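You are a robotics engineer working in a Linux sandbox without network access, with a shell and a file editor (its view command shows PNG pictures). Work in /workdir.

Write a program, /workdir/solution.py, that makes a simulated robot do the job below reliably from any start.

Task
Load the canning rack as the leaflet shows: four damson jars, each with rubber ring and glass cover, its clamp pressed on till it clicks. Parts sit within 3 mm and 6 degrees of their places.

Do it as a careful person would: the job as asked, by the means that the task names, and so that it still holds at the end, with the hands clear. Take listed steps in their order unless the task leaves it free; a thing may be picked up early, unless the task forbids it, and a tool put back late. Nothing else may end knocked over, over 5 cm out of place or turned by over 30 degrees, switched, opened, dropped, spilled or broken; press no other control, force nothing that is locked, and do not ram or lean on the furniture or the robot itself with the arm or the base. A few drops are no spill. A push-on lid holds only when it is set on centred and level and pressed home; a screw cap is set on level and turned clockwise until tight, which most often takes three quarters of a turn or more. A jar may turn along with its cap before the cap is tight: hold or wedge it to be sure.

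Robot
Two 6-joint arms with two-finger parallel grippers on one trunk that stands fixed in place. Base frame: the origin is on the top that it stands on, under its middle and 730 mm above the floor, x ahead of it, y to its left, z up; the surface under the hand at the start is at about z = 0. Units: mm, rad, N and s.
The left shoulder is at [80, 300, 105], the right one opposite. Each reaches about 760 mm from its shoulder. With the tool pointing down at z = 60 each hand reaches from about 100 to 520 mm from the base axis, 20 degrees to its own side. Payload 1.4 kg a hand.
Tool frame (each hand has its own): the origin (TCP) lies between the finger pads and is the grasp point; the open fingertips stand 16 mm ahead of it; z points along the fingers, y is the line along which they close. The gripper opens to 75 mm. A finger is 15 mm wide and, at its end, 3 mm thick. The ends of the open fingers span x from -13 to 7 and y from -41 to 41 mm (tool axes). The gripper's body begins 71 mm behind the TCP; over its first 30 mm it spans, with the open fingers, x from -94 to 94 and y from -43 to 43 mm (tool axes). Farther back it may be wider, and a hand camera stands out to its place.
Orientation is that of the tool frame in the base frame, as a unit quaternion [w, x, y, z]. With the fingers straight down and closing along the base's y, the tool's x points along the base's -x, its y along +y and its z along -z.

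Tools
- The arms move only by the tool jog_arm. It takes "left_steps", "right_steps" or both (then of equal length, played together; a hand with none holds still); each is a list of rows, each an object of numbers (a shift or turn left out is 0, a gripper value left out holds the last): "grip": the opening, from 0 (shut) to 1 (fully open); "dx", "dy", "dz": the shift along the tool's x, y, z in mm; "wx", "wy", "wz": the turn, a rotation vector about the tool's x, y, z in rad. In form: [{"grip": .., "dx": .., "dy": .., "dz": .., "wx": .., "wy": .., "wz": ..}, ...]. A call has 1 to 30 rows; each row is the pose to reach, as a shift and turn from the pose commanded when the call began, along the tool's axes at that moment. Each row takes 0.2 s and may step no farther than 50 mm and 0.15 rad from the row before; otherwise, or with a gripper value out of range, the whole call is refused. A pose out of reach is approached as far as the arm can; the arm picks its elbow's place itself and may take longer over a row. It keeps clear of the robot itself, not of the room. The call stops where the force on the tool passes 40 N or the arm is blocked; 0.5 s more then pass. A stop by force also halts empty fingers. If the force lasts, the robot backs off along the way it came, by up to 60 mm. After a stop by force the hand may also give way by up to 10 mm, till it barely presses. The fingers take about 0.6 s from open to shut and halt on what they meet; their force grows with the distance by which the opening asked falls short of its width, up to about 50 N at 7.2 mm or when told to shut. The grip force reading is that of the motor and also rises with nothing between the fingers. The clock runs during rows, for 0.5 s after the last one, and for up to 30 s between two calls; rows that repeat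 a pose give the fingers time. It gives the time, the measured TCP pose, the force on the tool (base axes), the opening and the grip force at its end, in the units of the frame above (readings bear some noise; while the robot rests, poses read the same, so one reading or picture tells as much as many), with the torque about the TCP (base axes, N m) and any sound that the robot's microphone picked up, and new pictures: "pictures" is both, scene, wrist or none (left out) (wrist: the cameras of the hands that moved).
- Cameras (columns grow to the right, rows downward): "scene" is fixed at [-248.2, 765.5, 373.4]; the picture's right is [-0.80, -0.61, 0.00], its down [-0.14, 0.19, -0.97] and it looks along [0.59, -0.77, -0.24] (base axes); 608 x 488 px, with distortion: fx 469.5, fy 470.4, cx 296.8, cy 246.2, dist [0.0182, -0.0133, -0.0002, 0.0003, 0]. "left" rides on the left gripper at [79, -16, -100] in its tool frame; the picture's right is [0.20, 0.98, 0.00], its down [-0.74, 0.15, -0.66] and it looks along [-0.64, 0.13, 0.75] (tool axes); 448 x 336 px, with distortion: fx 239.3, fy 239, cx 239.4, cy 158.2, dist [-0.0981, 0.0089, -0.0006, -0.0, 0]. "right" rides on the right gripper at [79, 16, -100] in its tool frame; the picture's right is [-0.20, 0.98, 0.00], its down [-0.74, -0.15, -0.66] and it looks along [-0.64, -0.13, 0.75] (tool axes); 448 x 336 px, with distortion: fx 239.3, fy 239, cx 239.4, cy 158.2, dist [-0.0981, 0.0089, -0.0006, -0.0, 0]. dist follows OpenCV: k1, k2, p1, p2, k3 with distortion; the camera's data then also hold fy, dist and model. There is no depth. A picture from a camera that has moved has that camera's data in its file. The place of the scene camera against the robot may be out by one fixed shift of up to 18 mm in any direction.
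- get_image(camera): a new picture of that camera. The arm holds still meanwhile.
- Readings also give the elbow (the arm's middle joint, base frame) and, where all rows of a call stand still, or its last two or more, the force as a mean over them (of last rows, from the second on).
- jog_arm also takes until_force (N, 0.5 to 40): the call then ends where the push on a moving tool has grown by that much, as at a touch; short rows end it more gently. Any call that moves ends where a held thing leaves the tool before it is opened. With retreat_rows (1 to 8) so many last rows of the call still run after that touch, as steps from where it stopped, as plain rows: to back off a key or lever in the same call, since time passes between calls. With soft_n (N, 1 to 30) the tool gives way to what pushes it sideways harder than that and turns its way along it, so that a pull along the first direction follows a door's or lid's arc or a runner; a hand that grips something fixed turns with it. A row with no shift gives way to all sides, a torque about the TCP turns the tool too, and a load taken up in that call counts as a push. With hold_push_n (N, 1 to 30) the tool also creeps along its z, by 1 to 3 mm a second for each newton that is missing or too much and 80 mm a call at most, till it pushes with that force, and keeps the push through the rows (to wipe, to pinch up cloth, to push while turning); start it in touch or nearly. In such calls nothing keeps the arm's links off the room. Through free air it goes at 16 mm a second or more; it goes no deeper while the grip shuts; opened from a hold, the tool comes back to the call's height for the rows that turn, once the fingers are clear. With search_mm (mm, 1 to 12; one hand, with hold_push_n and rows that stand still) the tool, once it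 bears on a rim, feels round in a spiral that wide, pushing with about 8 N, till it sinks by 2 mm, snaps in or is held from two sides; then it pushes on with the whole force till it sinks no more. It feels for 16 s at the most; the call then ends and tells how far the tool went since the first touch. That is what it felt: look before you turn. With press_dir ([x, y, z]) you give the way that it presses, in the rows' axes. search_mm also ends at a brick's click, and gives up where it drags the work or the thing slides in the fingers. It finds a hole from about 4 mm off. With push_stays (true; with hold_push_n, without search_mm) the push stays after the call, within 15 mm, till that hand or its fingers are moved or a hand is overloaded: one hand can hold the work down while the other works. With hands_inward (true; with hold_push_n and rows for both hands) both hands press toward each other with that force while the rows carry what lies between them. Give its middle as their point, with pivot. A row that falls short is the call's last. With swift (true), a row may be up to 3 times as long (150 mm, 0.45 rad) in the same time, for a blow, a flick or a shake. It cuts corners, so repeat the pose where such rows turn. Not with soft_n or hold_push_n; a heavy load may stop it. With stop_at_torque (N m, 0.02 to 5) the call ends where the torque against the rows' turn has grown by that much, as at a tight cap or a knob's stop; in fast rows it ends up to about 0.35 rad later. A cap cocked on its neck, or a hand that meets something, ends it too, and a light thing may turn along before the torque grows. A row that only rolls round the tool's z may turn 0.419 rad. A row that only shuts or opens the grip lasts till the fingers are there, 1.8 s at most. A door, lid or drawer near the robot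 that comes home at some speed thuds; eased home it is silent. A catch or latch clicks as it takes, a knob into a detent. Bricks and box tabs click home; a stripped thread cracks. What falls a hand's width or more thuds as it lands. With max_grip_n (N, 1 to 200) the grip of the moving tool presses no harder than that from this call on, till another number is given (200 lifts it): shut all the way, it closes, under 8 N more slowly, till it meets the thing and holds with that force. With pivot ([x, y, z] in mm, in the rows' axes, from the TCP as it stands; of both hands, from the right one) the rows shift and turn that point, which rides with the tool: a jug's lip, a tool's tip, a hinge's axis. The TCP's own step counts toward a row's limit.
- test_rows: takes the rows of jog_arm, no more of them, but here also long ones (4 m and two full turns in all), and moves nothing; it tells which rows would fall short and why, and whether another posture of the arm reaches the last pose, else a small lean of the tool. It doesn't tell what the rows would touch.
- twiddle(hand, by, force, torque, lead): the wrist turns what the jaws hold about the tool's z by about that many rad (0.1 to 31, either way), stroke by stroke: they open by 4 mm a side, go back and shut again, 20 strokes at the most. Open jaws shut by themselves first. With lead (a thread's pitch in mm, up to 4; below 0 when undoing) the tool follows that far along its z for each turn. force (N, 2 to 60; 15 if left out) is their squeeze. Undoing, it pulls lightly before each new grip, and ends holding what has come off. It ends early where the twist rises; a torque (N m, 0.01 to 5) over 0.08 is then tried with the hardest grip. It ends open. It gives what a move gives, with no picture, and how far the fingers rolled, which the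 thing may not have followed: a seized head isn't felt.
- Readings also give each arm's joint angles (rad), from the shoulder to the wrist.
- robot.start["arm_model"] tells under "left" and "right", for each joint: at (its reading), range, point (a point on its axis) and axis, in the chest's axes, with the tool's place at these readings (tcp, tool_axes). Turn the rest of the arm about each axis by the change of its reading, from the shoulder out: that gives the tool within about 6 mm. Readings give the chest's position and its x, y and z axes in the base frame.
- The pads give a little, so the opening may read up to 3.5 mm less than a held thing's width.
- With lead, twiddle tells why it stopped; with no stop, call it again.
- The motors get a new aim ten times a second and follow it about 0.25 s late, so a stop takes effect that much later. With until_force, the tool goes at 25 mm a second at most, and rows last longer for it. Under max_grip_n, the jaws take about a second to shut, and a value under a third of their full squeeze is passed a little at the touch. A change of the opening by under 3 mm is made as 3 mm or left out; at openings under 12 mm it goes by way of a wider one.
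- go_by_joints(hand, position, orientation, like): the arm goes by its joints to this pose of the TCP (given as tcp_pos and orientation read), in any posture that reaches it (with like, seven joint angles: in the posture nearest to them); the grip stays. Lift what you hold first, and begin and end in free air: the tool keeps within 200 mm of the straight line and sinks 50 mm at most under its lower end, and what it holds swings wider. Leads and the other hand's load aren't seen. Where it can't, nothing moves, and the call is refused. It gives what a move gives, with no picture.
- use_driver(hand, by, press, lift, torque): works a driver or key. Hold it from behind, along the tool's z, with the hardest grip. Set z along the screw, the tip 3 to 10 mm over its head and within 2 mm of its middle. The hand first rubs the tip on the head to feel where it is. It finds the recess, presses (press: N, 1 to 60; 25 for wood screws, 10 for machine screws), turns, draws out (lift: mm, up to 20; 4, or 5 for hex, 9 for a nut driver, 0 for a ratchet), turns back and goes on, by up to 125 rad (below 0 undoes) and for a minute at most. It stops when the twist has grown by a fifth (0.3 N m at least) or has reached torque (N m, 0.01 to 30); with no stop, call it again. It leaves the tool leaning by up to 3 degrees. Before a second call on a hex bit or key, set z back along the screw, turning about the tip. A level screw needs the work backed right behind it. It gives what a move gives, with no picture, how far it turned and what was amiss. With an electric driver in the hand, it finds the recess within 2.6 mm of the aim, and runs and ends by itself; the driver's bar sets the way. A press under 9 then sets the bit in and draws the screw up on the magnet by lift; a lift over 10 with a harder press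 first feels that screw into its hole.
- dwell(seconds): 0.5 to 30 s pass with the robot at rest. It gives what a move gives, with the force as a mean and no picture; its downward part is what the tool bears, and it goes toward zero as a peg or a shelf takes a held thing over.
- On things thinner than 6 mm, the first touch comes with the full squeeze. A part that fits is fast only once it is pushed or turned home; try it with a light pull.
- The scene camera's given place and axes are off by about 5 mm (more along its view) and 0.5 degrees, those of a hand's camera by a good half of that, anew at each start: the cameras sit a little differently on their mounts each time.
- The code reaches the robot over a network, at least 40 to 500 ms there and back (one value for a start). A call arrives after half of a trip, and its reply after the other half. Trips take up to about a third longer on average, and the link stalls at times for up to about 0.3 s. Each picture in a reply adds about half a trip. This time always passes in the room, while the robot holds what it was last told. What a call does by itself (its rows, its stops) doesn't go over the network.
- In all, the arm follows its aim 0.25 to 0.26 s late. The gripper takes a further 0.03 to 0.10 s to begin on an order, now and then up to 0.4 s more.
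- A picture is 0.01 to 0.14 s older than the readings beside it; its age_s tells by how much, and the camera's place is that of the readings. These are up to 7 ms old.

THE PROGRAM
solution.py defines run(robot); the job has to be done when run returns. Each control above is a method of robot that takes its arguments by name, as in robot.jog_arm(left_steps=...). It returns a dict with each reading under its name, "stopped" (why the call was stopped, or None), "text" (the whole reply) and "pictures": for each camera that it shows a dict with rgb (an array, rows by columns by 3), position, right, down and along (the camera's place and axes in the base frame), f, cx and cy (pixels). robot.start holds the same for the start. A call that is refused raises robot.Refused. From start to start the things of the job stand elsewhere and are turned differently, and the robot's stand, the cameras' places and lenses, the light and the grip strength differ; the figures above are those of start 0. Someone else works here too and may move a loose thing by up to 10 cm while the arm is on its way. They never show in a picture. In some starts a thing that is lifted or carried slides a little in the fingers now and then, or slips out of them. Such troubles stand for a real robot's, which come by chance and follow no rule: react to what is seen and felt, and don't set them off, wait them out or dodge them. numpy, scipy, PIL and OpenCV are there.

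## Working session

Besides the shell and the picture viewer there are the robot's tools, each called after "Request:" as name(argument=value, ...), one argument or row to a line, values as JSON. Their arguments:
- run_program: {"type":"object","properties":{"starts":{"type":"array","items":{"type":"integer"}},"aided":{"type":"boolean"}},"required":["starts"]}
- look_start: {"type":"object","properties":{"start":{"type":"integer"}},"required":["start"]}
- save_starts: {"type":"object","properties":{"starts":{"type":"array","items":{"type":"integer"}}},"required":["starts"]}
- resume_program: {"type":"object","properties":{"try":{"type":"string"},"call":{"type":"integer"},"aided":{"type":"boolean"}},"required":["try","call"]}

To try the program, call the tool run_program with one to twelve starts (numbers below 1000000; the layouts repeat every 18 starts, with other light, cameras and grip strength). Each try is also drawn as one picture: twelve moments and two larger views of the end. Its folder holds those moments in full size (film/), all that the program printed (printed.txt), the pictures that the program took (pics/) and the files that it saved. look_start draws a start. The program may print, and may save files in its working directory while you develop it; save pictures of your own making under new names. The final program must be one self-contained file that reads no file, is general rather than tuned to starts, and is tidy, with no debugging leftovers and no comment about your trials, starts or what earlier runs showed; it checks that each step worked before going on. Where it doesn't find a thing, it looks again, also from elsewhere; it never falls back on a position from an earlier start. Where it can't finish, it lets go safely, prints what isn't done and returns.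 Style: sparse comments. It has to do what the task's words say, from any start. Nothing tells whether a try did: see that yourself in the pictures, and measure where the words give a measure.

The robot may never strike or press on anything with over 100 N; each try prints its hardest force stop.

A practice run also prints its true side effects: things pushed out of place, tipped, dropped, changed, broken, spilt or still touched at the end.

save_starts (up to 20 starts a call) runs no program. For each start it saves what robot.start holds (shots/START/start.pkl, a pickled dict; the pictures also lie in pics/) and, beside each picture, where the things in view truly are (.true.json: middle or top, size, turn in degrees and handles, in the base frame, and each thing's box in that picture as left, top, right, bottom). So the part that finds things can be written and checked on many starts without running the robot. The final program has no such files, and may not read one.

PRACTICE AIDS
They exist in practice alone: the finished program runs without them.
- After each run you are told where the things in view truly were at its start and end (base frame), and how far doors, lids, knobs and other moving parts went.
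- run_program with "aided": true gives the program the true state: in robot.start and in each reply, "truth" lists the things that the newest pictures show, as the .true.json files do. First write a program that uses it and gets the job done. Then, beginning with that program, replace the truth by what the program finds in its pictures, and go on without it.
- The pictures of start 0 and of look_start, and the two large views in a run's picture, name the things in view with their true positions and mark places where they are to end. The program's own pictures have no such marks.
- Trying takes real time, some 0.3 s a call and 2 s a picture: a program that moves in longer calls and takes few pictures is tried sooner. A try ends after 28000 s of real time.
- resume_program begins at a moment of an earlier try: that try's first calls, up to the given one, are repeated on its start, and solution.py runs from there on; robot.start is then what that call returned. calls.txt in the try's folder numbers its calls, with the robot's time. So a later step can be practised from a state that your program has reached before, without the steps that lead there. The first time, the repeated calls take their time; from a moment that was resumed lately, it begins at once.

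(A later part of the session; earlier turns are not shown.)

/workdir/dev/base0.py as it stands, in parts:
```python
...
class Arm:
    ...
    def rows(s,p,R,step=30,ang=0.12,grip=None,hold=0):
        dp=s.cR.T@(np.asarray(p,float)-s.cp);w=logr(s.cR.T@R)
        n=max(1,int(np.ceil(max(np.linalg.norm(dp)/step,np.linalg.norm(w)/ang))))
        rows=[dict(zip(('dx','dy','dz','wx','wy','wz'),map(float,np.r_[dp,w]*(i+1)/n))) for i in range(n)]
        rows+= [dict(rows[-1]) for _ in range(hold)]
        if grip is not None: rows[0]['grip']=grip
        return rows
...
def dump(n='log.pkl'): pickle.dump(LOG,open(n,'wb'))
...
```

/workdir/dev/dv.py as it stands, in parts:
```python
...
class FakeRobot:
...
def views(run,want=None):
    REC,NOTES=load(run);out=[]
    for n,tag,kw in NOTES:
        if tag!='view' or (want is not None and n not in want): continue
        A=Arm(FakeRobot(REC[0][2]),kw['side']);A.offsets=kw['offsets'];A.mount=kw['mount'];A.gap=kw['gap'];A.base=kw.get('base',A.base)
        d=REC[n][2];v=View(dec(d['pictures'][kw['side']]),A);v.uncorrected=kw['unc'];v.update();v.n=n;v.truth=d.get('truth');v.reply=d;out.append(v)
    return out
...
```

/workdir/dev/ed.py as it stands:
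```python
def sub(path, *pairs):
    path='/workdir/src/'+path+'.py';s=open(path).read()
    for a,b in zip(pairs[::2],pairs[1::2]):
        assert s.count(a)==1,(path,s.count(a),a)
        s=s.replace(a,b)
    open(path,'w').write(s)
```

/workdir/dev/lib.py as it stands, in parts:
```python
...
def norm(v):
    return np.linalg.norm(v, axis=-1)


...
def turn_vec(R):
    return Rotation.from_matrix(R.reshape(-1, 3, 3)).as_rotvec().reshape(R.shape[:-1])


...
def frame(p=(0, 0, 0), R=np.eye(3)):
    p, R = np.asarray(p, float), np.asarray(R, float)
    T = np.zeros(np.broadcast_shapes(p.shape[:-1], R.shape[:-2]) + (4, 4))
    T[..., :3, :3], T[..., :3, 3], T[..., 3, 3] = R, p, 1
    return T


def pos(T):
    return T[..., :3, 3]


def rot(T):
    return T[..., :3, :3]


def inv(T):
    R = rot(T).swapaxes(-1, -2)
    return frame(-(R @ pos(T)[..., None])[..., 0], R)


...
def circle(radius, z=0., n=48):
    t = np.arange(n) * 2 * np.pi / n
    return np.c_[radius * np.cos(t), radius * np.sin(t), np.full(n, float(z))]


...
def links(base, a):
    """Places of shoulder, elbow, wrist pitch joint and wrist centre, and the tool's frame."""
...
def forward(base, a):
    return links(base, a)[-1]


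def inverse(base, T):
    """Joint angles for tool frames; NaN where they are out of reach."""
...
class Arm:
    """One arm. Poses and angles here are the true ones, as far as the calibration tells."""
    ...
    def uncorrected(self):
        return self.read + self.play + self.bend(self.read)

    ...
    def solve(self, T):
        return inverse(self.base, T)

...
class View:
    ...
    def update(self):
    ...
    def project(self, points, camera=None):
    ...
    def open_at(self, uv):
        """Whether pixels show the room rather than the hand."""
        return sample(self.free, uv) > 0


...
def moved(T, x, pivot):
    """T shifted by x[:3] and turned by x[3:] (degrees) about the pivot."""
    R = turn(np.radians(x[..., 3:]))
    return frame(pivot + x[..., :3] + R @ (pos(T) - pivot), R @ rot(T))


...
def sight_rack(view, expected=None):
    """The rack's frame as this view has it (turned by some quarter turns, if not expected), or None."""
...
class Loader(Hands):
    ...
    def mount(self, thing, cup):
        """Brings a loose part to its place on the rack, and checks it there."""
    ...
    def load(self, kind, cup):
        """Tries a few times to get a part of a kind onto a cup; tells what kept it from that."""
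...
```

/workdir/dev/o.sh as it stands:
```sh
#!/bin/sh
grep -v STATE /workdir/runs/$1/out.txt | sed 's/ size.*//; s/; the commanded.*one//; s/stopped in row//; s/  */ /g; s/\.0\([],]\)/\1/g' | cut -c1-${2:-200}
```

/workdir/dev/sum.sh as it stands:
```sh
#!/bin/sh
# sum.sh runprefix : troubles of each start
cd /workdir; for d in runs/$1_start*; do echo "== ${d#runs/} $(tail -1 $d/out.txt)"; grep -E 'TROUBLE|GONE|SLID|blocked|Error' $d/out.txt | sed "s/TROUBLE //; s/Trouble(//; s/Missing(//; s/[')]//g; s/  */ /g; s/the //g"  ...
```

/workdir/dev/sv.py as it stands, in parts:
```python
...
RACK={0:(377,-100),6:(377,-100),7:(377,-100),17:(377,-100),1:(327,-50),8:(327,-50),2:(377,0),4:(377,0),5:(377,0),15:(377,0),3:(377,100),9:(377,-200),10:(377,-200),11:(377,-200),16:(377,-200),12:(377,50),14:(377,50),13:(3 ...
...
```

Request:
run_program(
  starts=[0,1,3,4,5,7],
  aided=true,
)

```text
start 0: the program ran to its end; ended at 2509 s after 1322 calls; force stops 0; side effects: none; picture: runs/031_start0/film.png
truly, at the start (base frame, mm): damson jar middle [183.0, 224.0, 40.0], turned 38.0 degrees; rubber sealing ring middle [292.0, -290.0, 27.0], turned -90.0 degrees; glass jar cover middle [292.0, 295.0, 29.0], turned -90.0 degrees; damson jar middle [148.0, -60.0, 28.0], turned 82.0 degrees; rubber sealing ring middle [292.0, -385.0, 27.0], turned -90.0 degrees; glass jar cover middle [392.0, 295.0, 29.0], turned -90.0 degrees; damson jar middle [405.0, 87.0, 47.0], turned -143.0 degrees; rubber sealing ring middle [392.0, -290.0, 27.0], turned -90.0 degrees; glass jar cover middle [492.0, 195.0, 29.0], turned -90.0 degrees; damson jar middle [495.0, 296.0, 47.0], turned -84.0 degrees; rubber sealing ring middle [392.0, -385.0, 27.0], turned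 -90.0 degrees; glass jar cover middle [492.0, 95.0, 29.0], turned -90.0 degrees; spring clamp middle [219.0, -491.0, 19.0], turned 157.0 degrees; spring clamp middle [369.0, -476.0, 19.0], turned -55.0 degrees; spring clamp middle [548.0, -433.0, 17.0], turned 2.0 degrees; spring clamp middle [461.0, -389.0, 19.0], turned 85.0 degrees
truly, at the end (base frame, mm): damson jar middle [324.0, -48.0, 53.0], turned 96.0 degrees; rubber sealing ring middle [324.0, -153.0, 83.0], turned -128.0 degrees; glass jar cover middle [324.0, -153.0, 90.0], turned 180.0 degrees; damson jar middle [324.0, -153.0, 53.0], turned 149.0 degrees; rubber sealing ring middle [323.0, -49.0, 83.0], turned 156.0 degrees; glass jar cover middle [323.0, -48.0, 90.0], turned -134.0 degrees; damson jar middle [430.0, -152.0, 53.0], turned -173.0 degrees; rubber sealing ring middle [430.0, -151.0, 83.0], turned -22.0 degrees; glass jar cover middle [428.0, -48.0, 90.0], turned -121.0 degrees; damson jar middle [428.0, -48.0, 53.0], turned -130.0 degrees; rubber sealing ring middle [428.0, -48.0, 83.0], turned -140.0 degrees; glass jar cover middle [431.0, -151.0, 90.0], turned -105.0 degrees; spring clamp middle [428.0, -48.0, 88.0], turned 89.0 degrees; spring clamp middle [324.0, -153.0, 88.0], turned 90.0 degrees; spring clamp middle [324.0, -48.0, 88.0], turned 91.0 degrees; spring clamp middle [430.0, -152.0, 88.0], turned -90.0 degrees

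start 1: the program ran to its end; ended at 2240 s after 1141 calls; force stops 0; side effects: none; picture: runs/031_start1/film.png
truly, at the start (base frame, mm): damson jar middle [117.0, -19.0, 35.0], turned -143.0 degrees; rubber sealing ring middle [242.0, -240.0, 27.0], turned -90.0 degrees; damson jar middle [132.0, 151.0, 40.0], turned -158.0 degrees; rubber sealing ring middle [242.0, -335.0, 27.0], turned -90.0 degrees; glass jar cover middle [342.0, 345.0, 29.0], turned -90.0 degrees; damson jar middle [327.0, 118.0, 47.0], turned 1.0 degrees; rubber sealing ring middle [342.0, -240.0, 27.0], turned -90.0 degrees; glass jar cover middle [442.0, 245.0, 29.0], turned -90.0 degrees; damson jar middle [316.0, 252.0, 47.0], turned -25.0 degrees; rubber sealing ring middle [342.0, -335.0, 27.0], turned -90.0 degrees; glass jar cover middle [442.0, 145.0, 29.0], turned -90.0 degrees; spring clamp middle [171.0, -145.0, 19.0], turned 96.0 degrees; spring clamp middle [494.0, -350.0, 19.0], turned -119.0 degrees; spring clamp middle [421.0, -310.0, 19.0], turned -23.0 degrees; spring clamp middle [411.0, -218.0, 19.0], turned 53.0 degrees; canning leaflet middle [599.0, 290.0, 133.0], turned -90.0 degrees
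truly, at the end (base frame, mm): damson jar middle [380.0, -103.0, 53.0], turned -157.0 degrees; rubber sealing ring middle [380.0, -103.0, 83.0], turned -124.0 degrees; glass jar cover middle [277.0, -101.0, 90.0], turned 151.0 degrees; damson jar middle [276.0, -101.0, 53.0], turned -95.0 degrees; rubber sealing ring middle [274.0, 2.0, 83.0], turned 19.0 degrees; glass jar cover middle [275.0, 3.0, 90.0], turned -165.0 degrees; damson jar middle [379.0, 3.0, 53.0], turned -15.0 degrees; rubber sealing ring middle [378.0, 3.0, 83.0], turned -18.0 degrees; glass jar cover middle [380.0, -103.0, 90.0], turned -121.0 degrees; damson jar middle [275.0, 2.0, 53.0], turned -100.0 degrees; rubber sealing ring middle [276.0, -101.0, 83.0], turned -106.0 degrees; glass jar cover middle [378.0, 3.0, 90.0], turned -120.0 degrees; spring clamp middle [276.0, -101.0, 88.0], turned 89.0 degrees; spring clamp middle [275.0, 2.0, 88.0], turned 89.0 degrees; spring clamp middle [380.0, -103.0, 88.0], turned -90.0 degrees; spring clamp middle [379.0, 3.0, 88.0], turned 89.0 degrees

start 3: the program ran to its end; ended at 4249 s after 1634 calls; force stops 0; side effects: none; picture: runs/031_start3/film.png
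truly, at the start (base frame, mm): damson jar middle [150.0, 50.0, 28.0], turned -86.0 degrees; rubber sealing ring middle [292.0, -90.0, 27.0], turned -90.0 degrees; glass jar cover middle [292.0, 495.0, 29.0], turned -90.0 degrees; damson jar middle [143.0, 382.0, 28.0], turned 94.0 degrees; rubber sealing ring middle [292.0, -185.0, 27.0], turned -90.0 degrees; glass jar cover middle [392.0, 495.0, 29.0], turned -90.0 degrees; damson jar middle [392.0, 295.0, 47.0], turned -81.0 degrees; rubber sealing ring middle [392.0, -90.0, 27.0], turned -90.0 degrees; glass jar cover middle [492.0, 395.0, 29.0], turned -90.0 degrees; damson jar middle [413.0, 410.0, 47.0], turned 86.0 degrees; rubber sealing ring middle [392.0, -185.0, 27.0], turned -90.0 degrees; glass jar cover middle [492.0, 295.0, 29.0], turned -90.0 degrees; spring clamp middle [205.0, -376.0, 17.0], turned 10.0 degrees; spring clamp middle [517.0, -250.0, 19.0], turned 117.0 degrees; spring clamp middle [570.0, -82.0, 17.0], turned 112.0 degrees; spring clamp middle [535.0, 42.0, 19.0], turned 146.0 degrees
truly, at the end (base frame, mm): damson jar middle [327.0, 48.0, 53.0], turned 80.0 degrees; rubber sealing ring middle [430.0, 49.0, 83.0], turned 50.0 degrees; glass jar cover middle [325.0, 151.0, 90.0], turned -134.0 degrees; damson jar middle [325.0, 152.0, 53.0], turned -93.0 degrees; rubber sealing ring middle [325.0, 151.0, 83.0], turned 159.0 degrees; glass jar cover middle [428.0, 154.0, 90.0], turned -135.0 degrees; damson jar middle [429.0, 153.0, 53.0], turned -95.0 degrees; rubber sealing ring middle [429.0, 153.0, 83.0], turned -28.0 degrees; glass jar cover middle [326.0, 48.0, 90.0], turned -149.0 degrees; damson jar middle [430.0, 49.0, 53.0], turned 41.0 degrees; rubber sealing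 ring middle [326.0, 48.0, 83.0], turned 19.0 degrees; glass jar cover middle [430.0, 50.0, 90.0], turned -121.0 degrees; spring clamp middle [430.0, 49.0, 88.0], turned 90.0 degrees; spring clamp middle [429.0, 153.0, 88.0], turned 90.0 degrees; spring clamp middle [570.0, -82.0, 17.0], turned 112.0 degrees; spring clamp middle [535.0, 42.0, 19.0], turned 146.0 degrees
Not done: cup 3 lacks its clamp and what goes on it (no way to take the clamp there).
Not done: cup 4 lacks its clamp and what goes on it (no way to take the clamp there).

start 4: the program ran to its end; ended at 2520 s after 1279 calls; force stops 0; side effects: none; picture: runs/031_start4/film.png
truly, at the start (base frame, mm): damson jar middle [180.0, -7.0, 35.0], turned -149.0 degrees; rubber sealing ring middle [292.0, -190.0, 27.0], turned -90.0 degrees; glass jar cover middle [292.0, 395.0, 29.0], turned -90.0 degrees; damson jar middle [257.0, 281.0, 47.0], turned 175.0 degrees; rubber sealing ring middle [292.0, -285.0, 27.0], turned -90.0 degrees; glass jar cover middle [392.0, 395.0, 29.0], turned -90.0 degrees; damson jar middle [392.0, 195.0, 47.0], turned -81.0 degrees; rubber sealing ring middle [392.0, -190.0, 27.0], turned -90.0 degrees; glass jar cover middle [492.0, 295.0, 29.0], turned -90.0 degrees; damson jar middle [392.0, 295.0, 47.0], turned -69.0 degrees; rubber sealing ring middle [392.0, -285.0, 27.0], turned -90.0 degrees; glass jar cover middle [492.0, 195.0, 29.0], turned -90.0 degrees; spring clamp middle [163.0, -159.0, 7.0], turned -85.0 degrees; spring clamp middle [366.0, -432.0, 19.0], turned 76.0 degrees; spring clamp middle [446.0, -416.0, 19.0], turned -12.0 degrees; spring clamp middle [485.0, -362.0, 19.0], turned -151.0 degrees
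truly, at the end (base frame, mm): damson jar middle [428.0, -52.0, 53.0], turned -179.0 degrees; rubber sealing ring middle [428.0, -53.0, 83.0], turned -9.0 degrees; glass jar cover middle [323.0, -52.0, 90.0], turned -179.0 degrees; damson jar middle [324.0, -52.0, 53.0], turned 100.0 degrees; rubber sealing ring middle [430.0, 52.0, 83.0], turned -5.0 degrees; glass jar cover middle [324.0, 51.0, 90.0], turned -151.0 degrees; damson jar middle [429.0, 52.0, 53.0], turned -96.0 degrees; rubber sealing ring middle [323.0, -52.0, 83.0], turned -5.0 degrees; glass jar cover middle [429.0, 52.0, 90.0], turned -120.0 degrees; damson jar middle [325.0, 51.0, 53.0], turned -112.0 degrees; rubber sealing ring middle [324.0, 52.0, 83.0], turned 3.0 degrees; glass jar cover middle [428.0, -53.0, 90.0], turned -121.0 degrees; spring clamp middle [324.0, -52.0, 88.0], turned 90.0 degrees; spring clamp middle [429.0, 52.0, 88.0], turned 90.0 degrees; spring clamp middle [428.0, -52.0, 88.0], turned 90.0 degrees; spring clamp middle [325.0, 51.0, 88.0], turned 90.0 degrees

start 5: the program ran to its end; ended at 4907 s after 2683 calls; force stops 0; side effects: none; picture: runs/031_start5/film.png
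truly, at the start (base frame, mm): damson jar middle [215.0, 193.0, 47.0], turned 147.0 degrees; rubber sealing ring middle [292.0, -190.0, 27.0], turned -90.0 degrees; glass jar cover middle [292.0, 395.0, 29.0], turned -90.0 degrees; damson jar middle [143.0, 69.0, 28.0], turned 93.0 degrees; rubber sealing ring middle [292.0, -285.0, 27.0], turned -90.0 degrees; glass jar cover middle [392.0, 395.0, 29.0], turned -90.0 degrees; damson jar middle [401.0, 248.0, 47.0], turned -128.0 degrees; rubber sealing ring middle [392.0, -190.0, 27.0], turned -90.0 degrees; glass jar cover middle [492.0, 295.0, 29.0], turned -90.0 degrees; damson jar middle [363.0, 490.0, 40.0], turned -8.0 degrees; rubber sealing ring middle [392.0, -285.0, 27.0], turned -90.0 degrees; glass jar cover middle [492.0, 195.0, 29.0], turned -90.0 degrees; spring clamp middle [177.0, -371.0, 7.0], turned 7.0 degrees; spring clamp middle [403.0, -397.0, 19.0], turned -70.0 degrees; spring clamp middle [544.0, -253.0, 19.0], turned 123.0 degrees; spring clamp middle [474.0, -334.0, 19.0], turned -165.0 degrees
truly, at the end (base frame, mm): damson jar middle [325.0, -52.0, 53.0], turned 86.0 degrees; rubber sealing ring middle [438.0, 14.0, 67.0], turned 8.0 degrees; glass jar cover middle [374.0, -47.0, 41.0], turned 50.0 degrees; damson jar middle [430.0, -53.0, 53.0], turned -14.0 degrees; rubber sealing ring middle [431.0, -53.0, 83.0], turned -11.0 degrees; glass jar cover middle [590.0, -69.0, 6.0], turned -101.0 degrees; damson jar middle [432.0, 42.0, 57.0], turned -163.0 degrees; rubber sealing ring middle [325.0, -52.0, 83.0], turned 56.0 degrees; glass jar cover middle [440.0, 8.0, 70.0], turned -151.0 degrees; damson jar middle [326.0, 53.0, 53.0], turned -146.0 degrees; rubber sealing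 ring middle [326.0, 52.0, 83.0], turned 1.0 degrees; glass jar cover middle [421.0, -124.0, 35.0], turned 76.0 degrees; spring clamp middle [430.0, -53.0, 88.0], turned -90.0 degrees; spring clamp middle [439.0, 10.0, 70.0], turned 54.0 degrees; spring clamp middle [570.0, -222.0, 19.0], turned 180.0 degrees; spring clamp middle [497.0, 38.0, 22.0], turned -80.0 degrees
Not done: cup 3 lacks its cover and what goes on it (no cover was found).
Not done: cup 4 lacks its cover and what goes on it (no cover was found).
The clamp of cup 2 has snapped on, but seems to sit askew.

start 7: the program ran to its end; ended at 2537 s after 1196 calls; force stops 0; side effects: none; picture: runs/031_start7/film.png
truly, at the start (base frame, mm): damson jar middle [184.0, 11.0, 35.0], turned 73.0 degrees; rubber sealing ring middle [292.0, -290.0, 27.0], turned -90.0 degrees; glass jar cover middle [292.0, 295.0, 29.0], turned -90.0 degrees; damson jar middle [273.0, 108.0, 47.0], turned -178.0 degrees; rubber sealing ring middle [292.0, -385.0, 27.0], turned -90.0 degrees; glass jar cover middle [392.0, 295.0, 29.0], turned -90.0 degrees; damson jar middle [494.0, 285.0, 47.0], turned -146.0 degrees; rubber sealing ring middle [392.0, -290.0, 27.0], turned -90.0 degrees; glass jar cover middle [492.0, 195.0, 29.0], turned -90.0 degrees; damson jar middle [397.0, 70.0, 47.0], turned 14.0 degrees; rubber sealing ring middle [392.0, -385.0, 27.0], turned -90.0 degrees; glass jar cover middle [492.0, 95.0, 29.0], turned -90.0 degrees; spring clamp middle [192.0, -203.0, 14.0], turned -42.0 degrees; spring clamp middle [447.0, -310.0, 19.0], turned 87.0 degrees; spring clamp middle [496.0, -540.0, 19.0], turned 20.0 degrees; spring clamp middle [536.0, -298.0, 19.0], turned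 -151.0 degrees
truly, at the end (base frame, mm): damson jar middle [428.0, -153.0, 53.0], turned 27.0 degrees; rubber sealing ring middle [323.0, -48.0, 83.0], turned -145.0 degrees; glass jar cover middle [323.0, -152.0, 90.0], turned 177.0 degrees; damson jar middle [430.0, -48.0, 53.0], turned 150.0 degrees; rubber sealing ring middle [323.0, -152.0, 83.0], turned -157.0 degrees; glass jar cover middle [323.0, -48.0, 90.0], turned -149.0 degrees; damson jar middle [324.0, -152.0, 53.0], turned 154.0 degrees; rubber sealing ring middle [430.0, -48.0, 83.0], turned -94.0 degrees; glass jar cover middle [429.0, -49.0, 90.0], turned -121.0 degrees; damson jar middle [324.0, -48.0, 53.0], turned -17.0 degrees; rubber sealing ring middle [429.0, -153.0, 83.0], turned -114.0 degrees; glass jar cover middle [428.0, -153.0, 90.0], turned -120.0 degrees; spring clamp middle [324.0, -152.0, 88.0], turned -89.0 degrees; spring clamp middle [430.0, -48.0, 88.0], turned 90.0 degrees; spring clamp middle [428.0, -153.0, 88.0], turned 90.0 degrees; spring clamp middle [324.0, -48.0, 88.0], turned 90.0 degrees
```

```bash
cd /workdir && rm -rf dev/src_v2 && cp -r src dev/src_v2
dev/sum.sh 031 60 9; dev/o.sh 031_start5 140 | grep -E 'check|TROUBLE' | sed -n 1,16p
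```

```text
== 031_start0 cpu 199
[1272] SLID 0.56 0.83;
== 031_start1 cpu 160
[859] SLID 0.5 0.72;[1116] SLID 0.36 0.76;[1118] SLID 0.66 0.8;
== 031_start3 cpu 447
[300] no room for hand;[406] jar did not go home;[519] no way to take ring there;[535] no way to take ring there;[550] no way to take ring there;[588] no way to take ring there;[607] no way to take ring there;[624] no way to take ring there;[879] ring does not sit well;
== 031_start4 cpu 184
[936] arm was stopped on its way;[1221] SLID 0.6 0.77;
== 031_start5 cpu 362
[222] jar did not go home;[255] GONE jar [409.55 240.46 47. ];[358] jar did not go home;[456] jar did not go home;[544] SLID 0.56 0.7;[979] ring is not there;[1174] cover is not in its place;[1189] GONE cover [431.23 -52.21 90.5 ];[1335] cover does not sit well;
== 031_start7 cpu 174

[161] check jar [ 0.41 -0.81 -0.14] 0.18 0.57 TRUE [430, 52, 53] t0 y-144.0
[222] TROUBLE Trouble('the jar did not go home')
[358] TROUBLE Trouble('the jar did not go home')
[456] TROUBLE Trouble('the jar did not go home')
[565] check jar [ 0.53 0.05 -0.06] 0.29 0.64 TRUE [430, -52, 53] t0 y-11.0
[619] check jar [ 0.4 -0.11 -0.1 ] 0.3 0.59 TRUE [326, 52, 53] t0 y-146.0
[659] check jar [-0.64 0.02 0.1 ] 0.83 0.56 TRUE [324, -51, 53] t0 y86.0
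[746] check ring [ 4.15 -1.87 -0.69] 3.74 0.42 TRUE [429, 52, 86] t6 y4.0
[776] check ring [-1.28 0.44 0.7 ] 1.98 0.55 TRUE [428, 52, 83] t0 y4.0
[850] check ring [0.52 0.35 0.21] 1.31 0.72 TRUE [430, -52, 83] t0 y-6.0
[936] check ring [ 1.15 -0.03 0.32] 1.21 0.71 TRUE [326, 52, 83] t0 y1.0
[979] TROUBLE Missing('the ring is not there')
[1027] check ring [-0.5 1.83 2.69] 5.46 0.79 TRUE [324, -51, 87] t7 y58.0
[1048] check ring [ 0.57 1.2 -0.17] 1.04 0.72 TRUE [325, -52, 83] t0 y56.0
[1087] check cover [-2.69 0.69 -0.06] 0.13 0.51 TRUE [427, 53, 90] t0 y-120.0
[1144] check cover [-6.75 -1.78 0.79] 3.74 0.61 TRUE [421, -55, 91] t10 y164.0
```

```bash
cd /workdir && dev/o.sh 031_start5 175 | sed -n '/^\[161\] KEPT/,/^\[235\]/p' | cut -c1-170 | head -12; echo; dev/o.sh 031_start5 175 | sed -n '/^\[1087\] KEPT/,/^\[1175\]/p' | head -12; echo;  dev/o.sh 031_start5 175 | grep -A1 -B1 'in hand' | grep -B1 -A2 -m1 '^\[107'; grep -h SLID -A1 runs/031_*/out.txt | grep 'in hand' | sed 's/  */ /g' | cut -c1-150
```

```text
[161] KEPT
[169] inspect jar 3 0.53 0.28 [362.75 490.82 39.5 ] 15.83 TRUE [363, 490, 40] t15 y-8.0
[169] --- jar [362.75 490.82 39.5 ] left hold 2 lean 7.84 stop None
[172] locate jar 0.45 moved [-2.17 -0.84 -0.17] to [359.17 480.53 5.65]
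[177] shut 56.9 off [-0.03 -0.35 -0.92] [-0.12 -0.17 -0.09] TRUE [363, 490, 40] t15 y-8.0
[181] in hand 0.52 [2.25 0.05 0.39] [-0.07 2.37 0. ] gap 56.9 at [433.62 -52.51 91.37] TRUE [417, -52, 89] t3 y-114.0
[184] entry True [0.19 0.08 0.63] want [428.06 -52.87 20.23] TRUE [414, -51, 76] t3 y-114.0
[187] down [ 6.23 -8.06 16.64] [ 2.4 -1.7 5.6] TRUE [421, -57, 71] t3 y-114.0
[190] in hand 0.46 [ 1.63 -0.04 -1.49] [-0.05 -3.39 0. ] gap 56.9 at [429.76 -52.92 90.28] TRUE [409, -50, 89] t5 y-114.0
[203] entry True [ 0.3 0.18 -0.24] want [431.2 -54.48 20.22] TRUE [421, -53, 76] t2 y-114.0
[206] down [ 4.13 -4.57 15.35] [ 2. -3. 3.7] TRUE [425, -55, 70] t3 y-114.0
[209] in hand 0.53 [ 0.06 -0.09 0.22] [-0.11 -3.18 -0. ] gap 56.9 at [429.8 -49.71 94.48] TRUE [417, -48, 94] t4 y-114.0

[1087] KEPT
[1093] inspect cover 3 0.36 0.0 [291.64 396.09 28.58] 0.0 TRUE [292, 395, 29] t0 y-90.0
[1093] --- cover [291.64 396.09 28.58] left hold 2 lean 20.0 stop None
[1097] locate cover 0.75 moved [ 0.67 -0.46 -0.04] to [292.31 395.63 23.04]
[1113] shut 56.7 off [-0.83 0.13 -2.45] [ 0.26 -0.36 -0.76] TRUE [292, 395, 29] t0 y-90.0
[1117] in hand 0.69 [ 0.25 0.01 -0.09] [ 0.06 -0.38 0. ] gap 56.7 at [431.28 -51.35 116.06] TRUE [418, -51, 113] t1 y164.0
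[1131] entry False [ 0.36 0.39 -0.27] want [427.58 -53.77 86.81] TRUE [420, -54, 95] t1 y164.0
[1134] down [ 1.02 -1.01 4.27] [ 2.5 -2.7 3.5] TRUE [422, -55, 93] t2 y164.0
[1144] check cover [-6.75 -1.78 0.79] 3.74 0.61 TRUE [421, -55, 91] t10 y164.0
[1174] check cover [-1.95 -8.96 -3.67] 10.35 0.29 TRUE [375, -48, 42] t134 y52.0
[1174] TROUBLE Missing('the cover is not in its place')
[1183] inspect cover 3 0.14 0.09 [423.82 -45.36 98.68] 18.23 TRUE [375, -48, 42] t134 y52.0

[1067] shut 57.2 off [ 0.08 0.04 -0.47] [-0.04 -0.09 0.28] TRUE [492, 295, 29] t0 y-90.0
[1072] in hand 0.74 [ 0.41 -0.01 -0.16] [ 0.02 -0.32 0. ] gap 57.2 at [432.16 52.79 115.27] TRUE [424, 53, 114] t1 y-120.0
[1076] entry True [-0.14 -0.4 0.35] want [431.56 52.99 85. ] TRUE [426, 53, 96] t0 y-120.0
--
[1272] in hand 0.83 [ 0.4 0.13 -2.74] [-0.1 -5.59 -0.06] gap 62.6 at [244.45 50.67 45.84] TRUE [242.0, 48.0, 46.0] t3 y150.0
[859] in hand 0.72 [ 3.37 0.07 -1.77] [ 0.3 -7.4 -0.36] gap 62.6 at [ 282.53 -452.34 49.05] TRUE [281.0, -453.0, 48.0] t1 y149.0
[1116] in hand 0.76 [ 8.3 0. 11.85] [ -0.56 -18.88 0.4 ] gap 64.3 at [ 281.31 -101.67 143.76] TRUE [281.0, -102.0, 143.0] t15 y91.0
[1118] in hand 0.8 [-3.13 -0.17 2.33] [-0.46 -1.26 0.36] gap 64.3 at [ 270.98 -101.09 135.76] TRUE [275.0, -101.0, 135.0] t5 y89.0
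[1221] in hand 0.77 [ 3.42 0.01 -1.33] [ 0.06 -10.39 -0.07] gap 62.7 at [245.58 150.49 49.28] TRUE [243.0, 149.0, 52.0] t1 y119.0
[544] in hand 0.7 [ 0.89 -0.2 -0.07] [ 0.07 3. -0. ] gap 55.9 at [429.37 -52.99 90.94] TRUE [429.0, -52.0, 89.0] t1 y-11.0
```

```bash
cd /workdir && grep -h tune runs/031_*/out.txt runs/030_*/out.txt | sed 's/  */ /g'; cat > dev/p24.py <<'E'
import sys;sys.path.insert(0,'/workdir/dev')
from sv import *
run=sys.argv[1];R,N=load(run);st=pickle.loads([k['data'] for n,t,k in N if t=='state'][0]);rack=st['rack']
V=views(run,set(range(int(sys.argv[2]),int(sys.argv[3]))))
for v in V:
    s=st['arms'][v.arm.side=='right'];v.arm.offsets,v.arm.mount,v.arm.base=s['offsets'],s['mount'],s['base'];v.update()
    if v.arm.side!=sys.argv[4] or not v.open_at(v.project(pos(rack)+circle(60,0,8))).any(): continue
    T=sight_rack(v,rack)
    print(v.n,np.degrees(v.uncorrected).round(),None if T is None else (pos(T)-pos(rack)).round(1),None if T is None else np.degrees(turn_vec(rot(T)@rot(rack).T)).round(1))
E
python3 dev/p24.py 031_start5 0 215 left | sed 's/  */ /g; s/\.\([] ]\)/\1/g' | grep -v 'None' | head -24
```

```text
[18] tune left 0.96 7 0.68 [ 375.57 -100.09 18. ] [ 0.01 0.16 -0.73 -3.02 -0.89 1.46]
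[34] tune right 0.97 14 0.7 [ 378.07 -100.06 18. ] [ 0.07 0.24 -0.01 0.27 -0.93 -3.38]
[18] tune left 0.97 7 0.58 [326.5 -49.89 18. ] [ 0.01 0.12 -0.24 -0.09 -1.14 -0.18]
[35] tune right 0.98 14 0.56 [327.46 -49.3 18. ] [-0.15 0.15 -0.31 -2.8 0.75 -1.36]
[18] tune left 0.98 7 0.83 [362.17 105.95 18. ] [ 0.03 0.2 0.04 2.59 -3.35 0.44]
[34] tune right 0.97 14 0.89 [373.96 105.92 18. ] [ 0.09 0.27 -0.01 -3.35 -0.5 3.49]
[18] tune left 0.95 7 0.79 [378.42 -1.34 18. ] [-0.01 0.12 -0.18 -2.24 0.21 -1.86]
[34] tune right 0.97 14 0.78 [378.29 -0.2 18. ] [-0.14 0.34 -0.14 -5.67 1.6 0.59]
[19] tune left 0.98 7 1.05 [378.32 0.47 18. ] [ 0.01 -0.01 -0.5 7.64 0.73 -0.63]
[34] tune right 0.99 14 0.87 [378.8 0.56 18. ] [-0.36 0.22 0.02 0.54 0.75 2.75]
[18] tune left 0.96 7 0.82 [ 377.33 -100.94 18. ] [ 0.01 0.22 -0.05 2.28 -0.24 1.31]
[35] tune right 0.97 14 0.85 [376.82 -99.77 18. ] [ 0.33 0.11 -0.15 1.03 -1.56 2.03]
[19] tune left 0.98 7 0.53 [378.7 -51.04 18. ] [-0.01 0.23 -0.08 -1.65 0.53 -3.36]
[34] tune right 0.97 14 0.87 [378.25 -50.02 18. ] [-0.12 0.43 -0.35 -0.71 -0.07 1.53]
[18] tune left 0.97 7 0.61 [378.29 -0.71 18. ] [-0.01 0.32 -0.33 -1.94 0.58 1.27]
[33] tune right 0.97 14 0.76 [378.98 0.04 18. ] [ 0.15 0.71 -0.07 0.43 -1.1 -4.41]
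[18] tune left 0.97 7 0.77 [378.11 -1.75 18. ] [-0.01 0.28 -0.01 -2.47 0.25 -1.81]
[33] tune right 0.97 14 0.81 [378.36 -0.33 18. ] [-0.17 0.3 -0.27 -5.59 1.54 0.72]
[18] tune left 0.96 7 0.94 [ 377.53 -100.89 18. ] [ 0.01 0.34 -0.18 2.42 -0.23 1.33]
[35] tune right 0.97 14 0.92 [376.86 -99.84 18. ] [ 0.3 0.13 0.03 0.88 -1.44 2.04]
4 [-23 24 -24 -9 -30 -2] [ 2.1 -1 -1.2] [ 0 -0 0]
6 [-37 31 -35 -10 -7 13] [ 3.7 -0.7 -0.3] [-0.1 0.1 -0.1]
8 [-34 9 -0 -33 -15 21] [-0.7 0.7 0.2] [ 0.1 0 -0 ]
10 [-35 25 -21 -18 -20 -56] [ 0.1 -0.8 -0.4] [ 0.1 -0.1 0.1]
12 [-51 17 -7 -30 5 -91] [0.2 0 1.1] [ 0.1 -0.2 0.1]
14 [ -60 36 -31 -17 24 -108] [ 0.2 0.1 -0.1] [-0.2 0 0.1]
17 [-47 14 -7 -21 4 106] [-0.4 0.8 -0.8] [-0.1 0.2 -0.1]
19 [-29 1 14 -41 -17 107] [-1.1 -0 0.2] [ 0 -0.1 -0.1]
45 [-20 14 -5 -34 -18 61] [-1.9 -0.9 -0.7] [ 0.1 -0.1 0.1]
47 [-48 -1 11 -11 -17 49] [-1.4 -0.2 -1.7] [0.1 0.1 0.1]
51 [-31 26 -13 -57 -12 106] [-1.2 0.7 -0.2] [-0.2 0.5 -0.1]
58 [-35 18 -10 -37 15 -99] [-1.4 0.9 -1.5] [0.4 0 0 ]
109 [-10 10 3 -30 -1 -5] [-1.8 -1 -0.6] [0.2 0.2 0.1]
118 [-35 36 -33 -19 0 6] [ 6.9 -0.8 0.5] [-0 0 -0.1]
132 [-35 35 -28 -24 0 5] [ 4.5 -1 0.6] [ 0 -0 0]
135 [-35 34 -22 -32 0 6] [ 1.7 -0.3 0.7] [ 0.1 0.2 -0.1]
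138 [-35 36 -33 -19 -0 6] [ 6.9 -1.6 0.1] [-0.2 -0.1 -0.1]
142 [-36 22 -11 -40 2 5] [-0.1 -0.5 1.7] [-0 0.3 0.1]
148 [-36 21 -5 -45 2 6] [-0.1 0.2 0.7] [ 0.2 -0 -0.1]
151 [-36 21 -2 -49 1 5] [-0.5 -0.4 -0.4] [0.1 0.3 0 ]
157 [ -42 26 -20 -19 -4 -104] [-0.3 -0.6 1.3] [ 0 -0.2 0.1]
```

```bash
cd /workdir && cat > dev/p25.py <<'E'
import sys;sys.path.insert(0,'/workdir/dev')
from sv import *
run=sys.argv[1];R,N=load(run);st=pickle.loads([k['data'] for n,t,k in N if t=='state'][0]);rack=st['rack']
V=views(run,set(range(int(sys.argv[2]),int(sys.argv[3]))));rows=[]
for v in V:
    s=st['arms'][v.arm.side=='right'];v.arm.offsets,v.arm.mount,v.arm.base=s['offsets'],s['mount'],s['base'];v.update()
    if v.arm.side!=sys.argv[4] or not v.open_at(v.project(pos(rack)+circle(60,0,8))).any(): continue
    T=sight_rack(v,rack)
    if T is None: continue
    a=v.arm.solve(rack@inv(T)@v.tool)
    rows.append((v.uncorrected[2],f"{v.n} {np.degrees(v.uncorrected).round()} {(pos(T)-pos(rack)).round()} {np.degrees(a-v.uncorrected-v.arm.offsets).round(1)}"))
print(s['base'][:3,3],np.degrees(turn_vec(rot(s['base']))),s['mount'][:3,3]-v.arm.nominal_mount[:3,3])
rows.sort();print('\n'.join(r[1] for r in rows[:9]+rows[9::4]))
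E
python3 dev/p25.py 031_start5 0 660 left | sed 's/  */ /g; s/\.\([] ]\)/\1/g'
```

```text
[ 89.18 296.15 95.75] [-0.29 -0.5 0 ] [ 4.15 1.79 -4.43]
300 [-45 50 -56 -17 -10 -29] [18 -3 2] [-1.1 -5.9 11.3 -4.9 -0 1.2]
321 [-44 47 -52 -20 -12 -29] [16 -2 2] [-1 -5.4 10 -4.6 0.1 1.1]
430 [-47 46 -50 -21 10 31] [13 -2 2] [-1.1 -4.3 7.9 -3.5 0.5 1 ]
445 [-47 46 -49 -22 10 31] [13 -1 2] [-1.1 -3.5 6.5 -2.6 0.4 1.2]
314 [-45 46 -46 -25 -11 -28] [13 -2 2] [-0.8 -5 9.2 -4.7 0.1 1.1]
424 [-47 46 -45 -25 10 30] [10 -1 4] [-0.9 -3 6.1 -2.8 0.4 0.8]
439 [-47 43 -40 -27 10 32] [ 7 -0 3] [-0.7 -1.9 4 -1.9 0.3 0.7]
317 [-45 43 -40 -29 -12 -28] [10 -2 1] [-0.5 -2.7 4.8 -2.1 -0.3 0.3]
659 [-54 37 -39 -14 6 30] [ 3 -0 0] [-0.6 -0.3 0.7 -0.2 0.6 0.7]
452 [-47 43 -39 -29 10 31] [ 6 -1 4] [-0.5 -2.2 4.6 -2.6 -0.1 0.3]
481 [-63 36 -34 -22 -11 -11] [1 0 1] [-0.3 -0.2 0.7 -0.4 0.2 0 ]
565 [-58 36 -33 -30 12 -55] [ 1 -0 0] [-0.3 -0.5 1 -0.6 0.4 0.2]
624 [-56 32 -23 -23 -26 -20] [ 1 -1 1] [-0 -0.4 0.8 -0.3 -0.1 -0.2]
593 [-46 26 -17 -16 -0 1] [-0 1 2] [-0.1 -0.2 0.7 -0.7 -0 -0.1]
58 [-35 18 -10 -37 15 -99] [-1 1 -1] [ 0.3 -0 -0.2 -0.2 -0.4 -0.2]
17 [-47 14 -7 -21 4 106] [-0 1 -1] [-0.2 0.2 -0.4 0.2 0.3 0.3]
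151 [-36 21 -2 -49 1 5] [-0 -0 -0] [ 0 -0.3 0.4 -0.4 0 -0.1]
626 [-57 15 4 -42 -15 76] [ 1 -1 1] [-0.2 -0.2 0.5 -0.3 0.3 0.2]
392 [ 2 1 27 -18 -31 -10] [-2 -2 -2] [ 0.7 0.3 -0.6 0.4 0.1 -0.9]
```

```bash
cd /workdir && cat > dev/p26.py <<'E'
import sys;sys.path.insert(0,'/workdir/dev')
from sv import *
import glob,os
for path in sys.argv[1:]:
    run=os.path.basename(path);R,N=load(run);st=pickle.loads([k['data'] for n,t,k in N if t=='state'][0]);rack=st['rack']
    ns=[n for n,t,k in N if t=='view'];D=[]
    for v in views(run,set(ns[:260])):
        s=st['arms'][v.arm.side=='right'];v.arm.offsets,v.arm.mount,v.arm.base=s['offsets'],s['mount'],s['base'];v.update()
        if v.open_at(v.project(pos(rack)+circle(60,0,8))).sum()<3: continue
        T=sight_rack(v,rack)
        if T is not None: D.append((v.n,v.arm.side=='right',v.uncorrected,v.arm.mount@inv(v.camera)@T,v.gap))
    first=[Arm(FakeRobot(R[0][2]),s).first for s in('left','right')]
    pickle.dump((D,rack,first,st['arms']),open(f'/workdir/dev/cal_{run}.pkl','wb'));print(run,len(D),end='; ',flush=True)
E
(python3 dev/p26.py runs/031_start5 runs/031_start3 runs/031_start0 runs/030_start13 & python3 dev/p26.py runs/031_start1 runs/031_start4 runs/031_start7 runs/030_start2; wait); echo
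cat > dev/p27.py <<'E'
import sys,glob;sys.path.insert(0,'/workdir/dev')
from sv import *
for f in sorted(glob.glob('/workdir/dev/cal_*.pkl')):
    D,rack,first,arms=pickle.load(open(f,'rb'));rack=frame(np.r_[RACK[int(f.split('start')[1][:-4])%18],18.])
    for side in (0,1):
        A=np.array([d[2] for d in D if d[1]==side]);S=np.array([d[3] for d in D if d[1]==side]);nb=frame([60,300*(1-2*side),105.])
        out=[]
        for name,sig in (('base',[.6,.4,.4,9,9,9,30,30,30,.6,.6]),('joints',[9,9,9,9,9,9,2,2,2,.6,.6]),('both',[9,9,9,9,9,9,30,30,30,.6,.6])):
            sig=np.array(sig)
            def res(x):
                y=x*sig;off=inv(rack)@forward(moved(nb,np.r_[y[6:],0],pos(nb)),A+np.radians(y[:6]))@S
                return np.r_[np.c_[pos(off)/.7,np.degrees(turn_vec(rot(off)))/.17].ravel(),x]
            fit=least_squares(res,np.zeros(11),loss='soft_l1',f_scale=2);r=fit.fun[:-11].reshape(-1,6);e=norm(r[:,:3])*.7
            out.append(f"{name} {np.median(e):.1f}/{e.max():.0f}")
        y=fit.x*sig;print(f[-11:-4],side,len(A),*out,y[:6].round(1),y[6:9].round(),'tcp0',pos(forward(moved(nb,np.r_[y[6:],0],pos(nb)),first[side]+np.radians(y[:6]))-forward(nb,first[side])).round())
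E
python3 dev/p27.py | sed 's/  */ /g; s/\.\([] ]\)/\1/g'
```

```text
031_start5 92; 031_start1 96; 031_start3 78; 031_start4 80; 031_start0 89; 031_start7 92; 030_start13 86; 030_start2 68; 
start13 0 47 base 0.7/2 joints 0.7/2 both 0.7/2 [-0.3 0.5 -0.2 -1.7 0.5 -3.1] [-8 -0 2] tcp0 [0 1 3]
start13 1 39 base 1.0/2 joints 1.0/2 both 1.0/2 [-0 0.6 -1.1 -0.1 -0.1 1.4] [-5 1 -3] tcp0 [-1 -1 3]
_start2 0 33 base 0.7/2 joints 0.7/2 both 0.7/2 [-0.2 0.9 -0.7 -1.8 0.8 1.5] [-11 1 -1] tcp0 [-1 1 2]
_start2 1 35 base 1.0/2 joints 1.0/2 both 1.0/2 [ 0.3 1.1 -0.1 0.3 -1 -4.6] [ 0 -4 -1] tcp0 [-1 -1 3]
_start0 0 45 base 1.0/3 joints 0.9/3 both 0.9/3 [ 0.4 0.6 -0.9 -2.9 -0.9 1.7] [-17 2 1] tcp0 [-1 -0 3]
_start0 1 44 base 0.9/7 joints 0.9/7 both 0.9/7 [ 0.4 0.3 -0.5 0.6 -0.9 -3.4] [ 0 -2 -3] tcp0 [-1 -0 3]
_start1 0 55 base 0.8/5 joints 0.8/5 both 0.8/5 [ 0.3 0.6 -0.8 0.3 -1.4 -0.2] [-2 2 -3] tcp0 [-1 1 3]
_start1 1 41 base 0.7/5 joints 0.7/5 both 0.7/5 [ 0 0.1 -0.4 -2.8 0.8 -1.6] [-12 -5 1] tcp0 [ 1 -1 3]
_start3 0 55 base 1.1/3 joints 1.1/3 both 1.1/3 [ 1.1 0.5 -1.1 3.5 -3.5 0.4] [ 9 4 -5] tcp0 [ 7 -8 -1]
_start3 1 23 base 1.0/2 joints 1.0/2 both 1.0/2 [-0.1 0.3 0.3 -3.7 -0.4 3.4] [-15 2 5] tcp0 [-1 -3 3]
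_start4 0 49 base 0.7/2 joints 0.8/2 both 0.7/2 [-0 0.6 -0.4 -2 0.1 -1.9] [-11 -0 0] tcp0 [-1 1 3]
_start4 1 31 base 0.9/6 joints 0.9/6 both 0.9/6 [-0.1 0.5 -0.5 -5.6 1.6 0.4] [-25 -6 2] tcp0 [-0 -1 3]
_start5 0 57 base 2.1/10 joints 2.1/10 both 2.1/10 [ 0.1 0.9 -2.4 8.9 0.6 -0.3] [ 25 -2 -14] tcp0 [-2 1 3]
_start5 1 35 base 0.8/2 joints 0.8/2 both 0.8/2 [-0.2 0.4 0.3 0.2 0.8 2.8] [ 2 -0 1] tcp0 [-0 -1 3]
_start7 0 51 base 0.9/3 joints 0.9/3 both 0.9/3 [ 0.2 0.6 -0.2 2.2 -0.3 1.1] [ 8 2 -0] tcp0 [-1 1 4]
_start7 1 41 base 0.9/7 joints 0.9/7 both 0.9/7 [ 0.6 0.3 -0.4 1.3 -1.6 2 ] [ 5 2 -2] tcp0 [ 1 -1 3]
```

```bash
cd /workdir && python3 - <<'E' | sed 's/  */ /g; s/\.\([] ]\)/\1/g'
import sys;sys.path.insert(0,'/workdir/dev')
from sv import *
R,N=load('031_start5');nb=frame([60,300,105.])
for n in (0,10,118,300,430,659,392):
    d=R[n][2]
    while 'left_tcp_pos' not in d: n-=1;d=R[n][2]
    q=d['left_joint angles'];a=np.array([-q[0], q[1], q[3] - np.pi / 2, q[4] - np.pi / 2,(q[5] - np.pi / 2), q[6]])
    L=links(nb,a);print(n,np.degrees(a).round(),'tcp',(d['left_tcp_pos']-pos(L[-1])).round(1),'elbow',(d['left_elbow']-L[1]).round(1))
m=R[0][2]['arm_model']['left'];print({k:v for k,v in m.items() if k!='joints'}, [(j['at'],j['point'],j['range']) for j in m['joints']] if 'joints' in m else '')
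D,rack,first,arms=pickle.load(open('/workdir/dev/cal_031_start5.pkl','rb'));rack=frame([377,0,18.])
print('true minus nominal: wrist-pitch joint radial, height; swing, pitch, roll')
rows=[]
for n,s,a,S,g in D:
    if s: continue
    t=inverse(nb,rack@inv(S));rows.append((a[2],n,np.degrees(a[:4]).round(),np.degrees(t-a).round(1)))
rows.sort(key=lambda r:r[0])
for r in rows[::4]: print(*r[1:])
E
```

```text
0 [ -0 24 -12 -13 -1 1] tcp [-0.1 -0.4 0.2] elbow [0.2 0.1 0.2]
9 [-35 25 -21 -18 -20 -56] tcp [-0.2 -0.2 0 ] elbow [-0.4 -0.5 -0.1]
117 [-36 36 -33 -20 1 6] tcp [-0.2 -0.1 -0.3] elbow [ 0.1 -0 -0.2]
299 [-45 50 -56 -17 -10 -29] tcp [0.3 0 0.6] elbow [0.3 0 0.1]
429 [-47 46 -50 -21 10 30] tcp [ 0.6 0.4 -0.4] elbow [0.4 0.1 0.2]
658 [-54 37 -39 -14 6 30] tcp [-0.1 -0.3 0.3] elbow [ 0.4 -0.3 0.5]
391 [ 2 1 27 -18 -32 -10] tcp [0.2 0 0.3] elbow [-0.2 0.1 0 ]
{'at': [0.00785, 0.4112, 0.0, 1.36904, 1.34879, 1.55928, 0.01274], 'range': [[-2.58309, 3.01942], [-1.53589, 2.05949], [0.0, 0.0], [0.03491, 3.05433], [-1.53589, 1.53589], [0.03491, 3.10669], [-2.05949, 2.05949]], 'point': [[60.0, 300.0, -40.9], [80.0, 299.8, 0.0], [80.0, 299.8, 0.0], [185.5, 299.0, 242.0], [437.6, 297.0, 249.8], [478.1, 296.7, 176.3], [439.0, 296.6, 140.5]], 'axis': [[0.0, 0.0, -1.0], [0.0078, 1.0, 0.0], [0.0, 0.0, 0.0], [0.0078, 1.0, 0.0], [0.0078, 1.0, 0.0], [0.9999, -0.0078, 0.0127], [-0.0126, 0.0115, 0.9999]], 'slides': [False, False, False, False, False, False, False], 'tcp': [396.7, 294.9, 9.0], 'tool_axes': [[-0.9999, -0.005, -0.0126], [-0.0048, 0.9999, -0.0116], [0.0126, -0.0115, -0.9999]]} 
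true minus nominal: wrist-pitch joint radial, height; swing, pitch, roll
430 [-47 46 -50 -21] [ 1.1 3.6 -5.4 8.2 0.8 -1.4]
659 [-54 37 -39 -14] [ 2 5.5 -8.5 9.4 1.2 -2.2]
427 [-47 42 -37 -30] [ 1.6 4.7 -7.2 8.7 0.6 -1.8]
6 [-37 31 -35 -10] [ 1.5 5.5 -8.3 9.4 0.8 -1.7]
455 [-47 40 -33 -33] [ 1.7 5 -7.4 8.5 0.4 -2.2]
132 [-35 35 -28 -24] [ 1.5 5.3 -8 9.2 0.5 -1.8]
4 [-23 24 -24 -9] [ 1.2 5.9 -8.3 9.5 0.6 -1.6]
10 [-35 25 -21 -18] [ 2 5.9 -8.1 9.4 0.4 -2.4]
51 [-31 26 -13 -57] [ 1.2 5.6 -8 8.8 0.6 -1.5]
936 [-43 17 -8 -16] [ 2.6 5 -5.5 8.2 0.6 -3.2]
608 [-46 25 -6 -26] [ 2.3 4.5 -6 7.7 1 -2.4]
151 [-36 21 -2 -49] [ 1.9 4.9 -6.3 7.6 0.2 -2.1]
109 [-10 10 3 -30] [ 0.7 5.6 -6 6.7 0.3 -0.9]
492 [-62 -4 25 -34] [ 4.6 3.2 -2.2 6.4 0.4 -4.8]
243 [-25 -21 40 -55] [ 2.9 5.7 -3 3.8 -0.9 -2.6]
```

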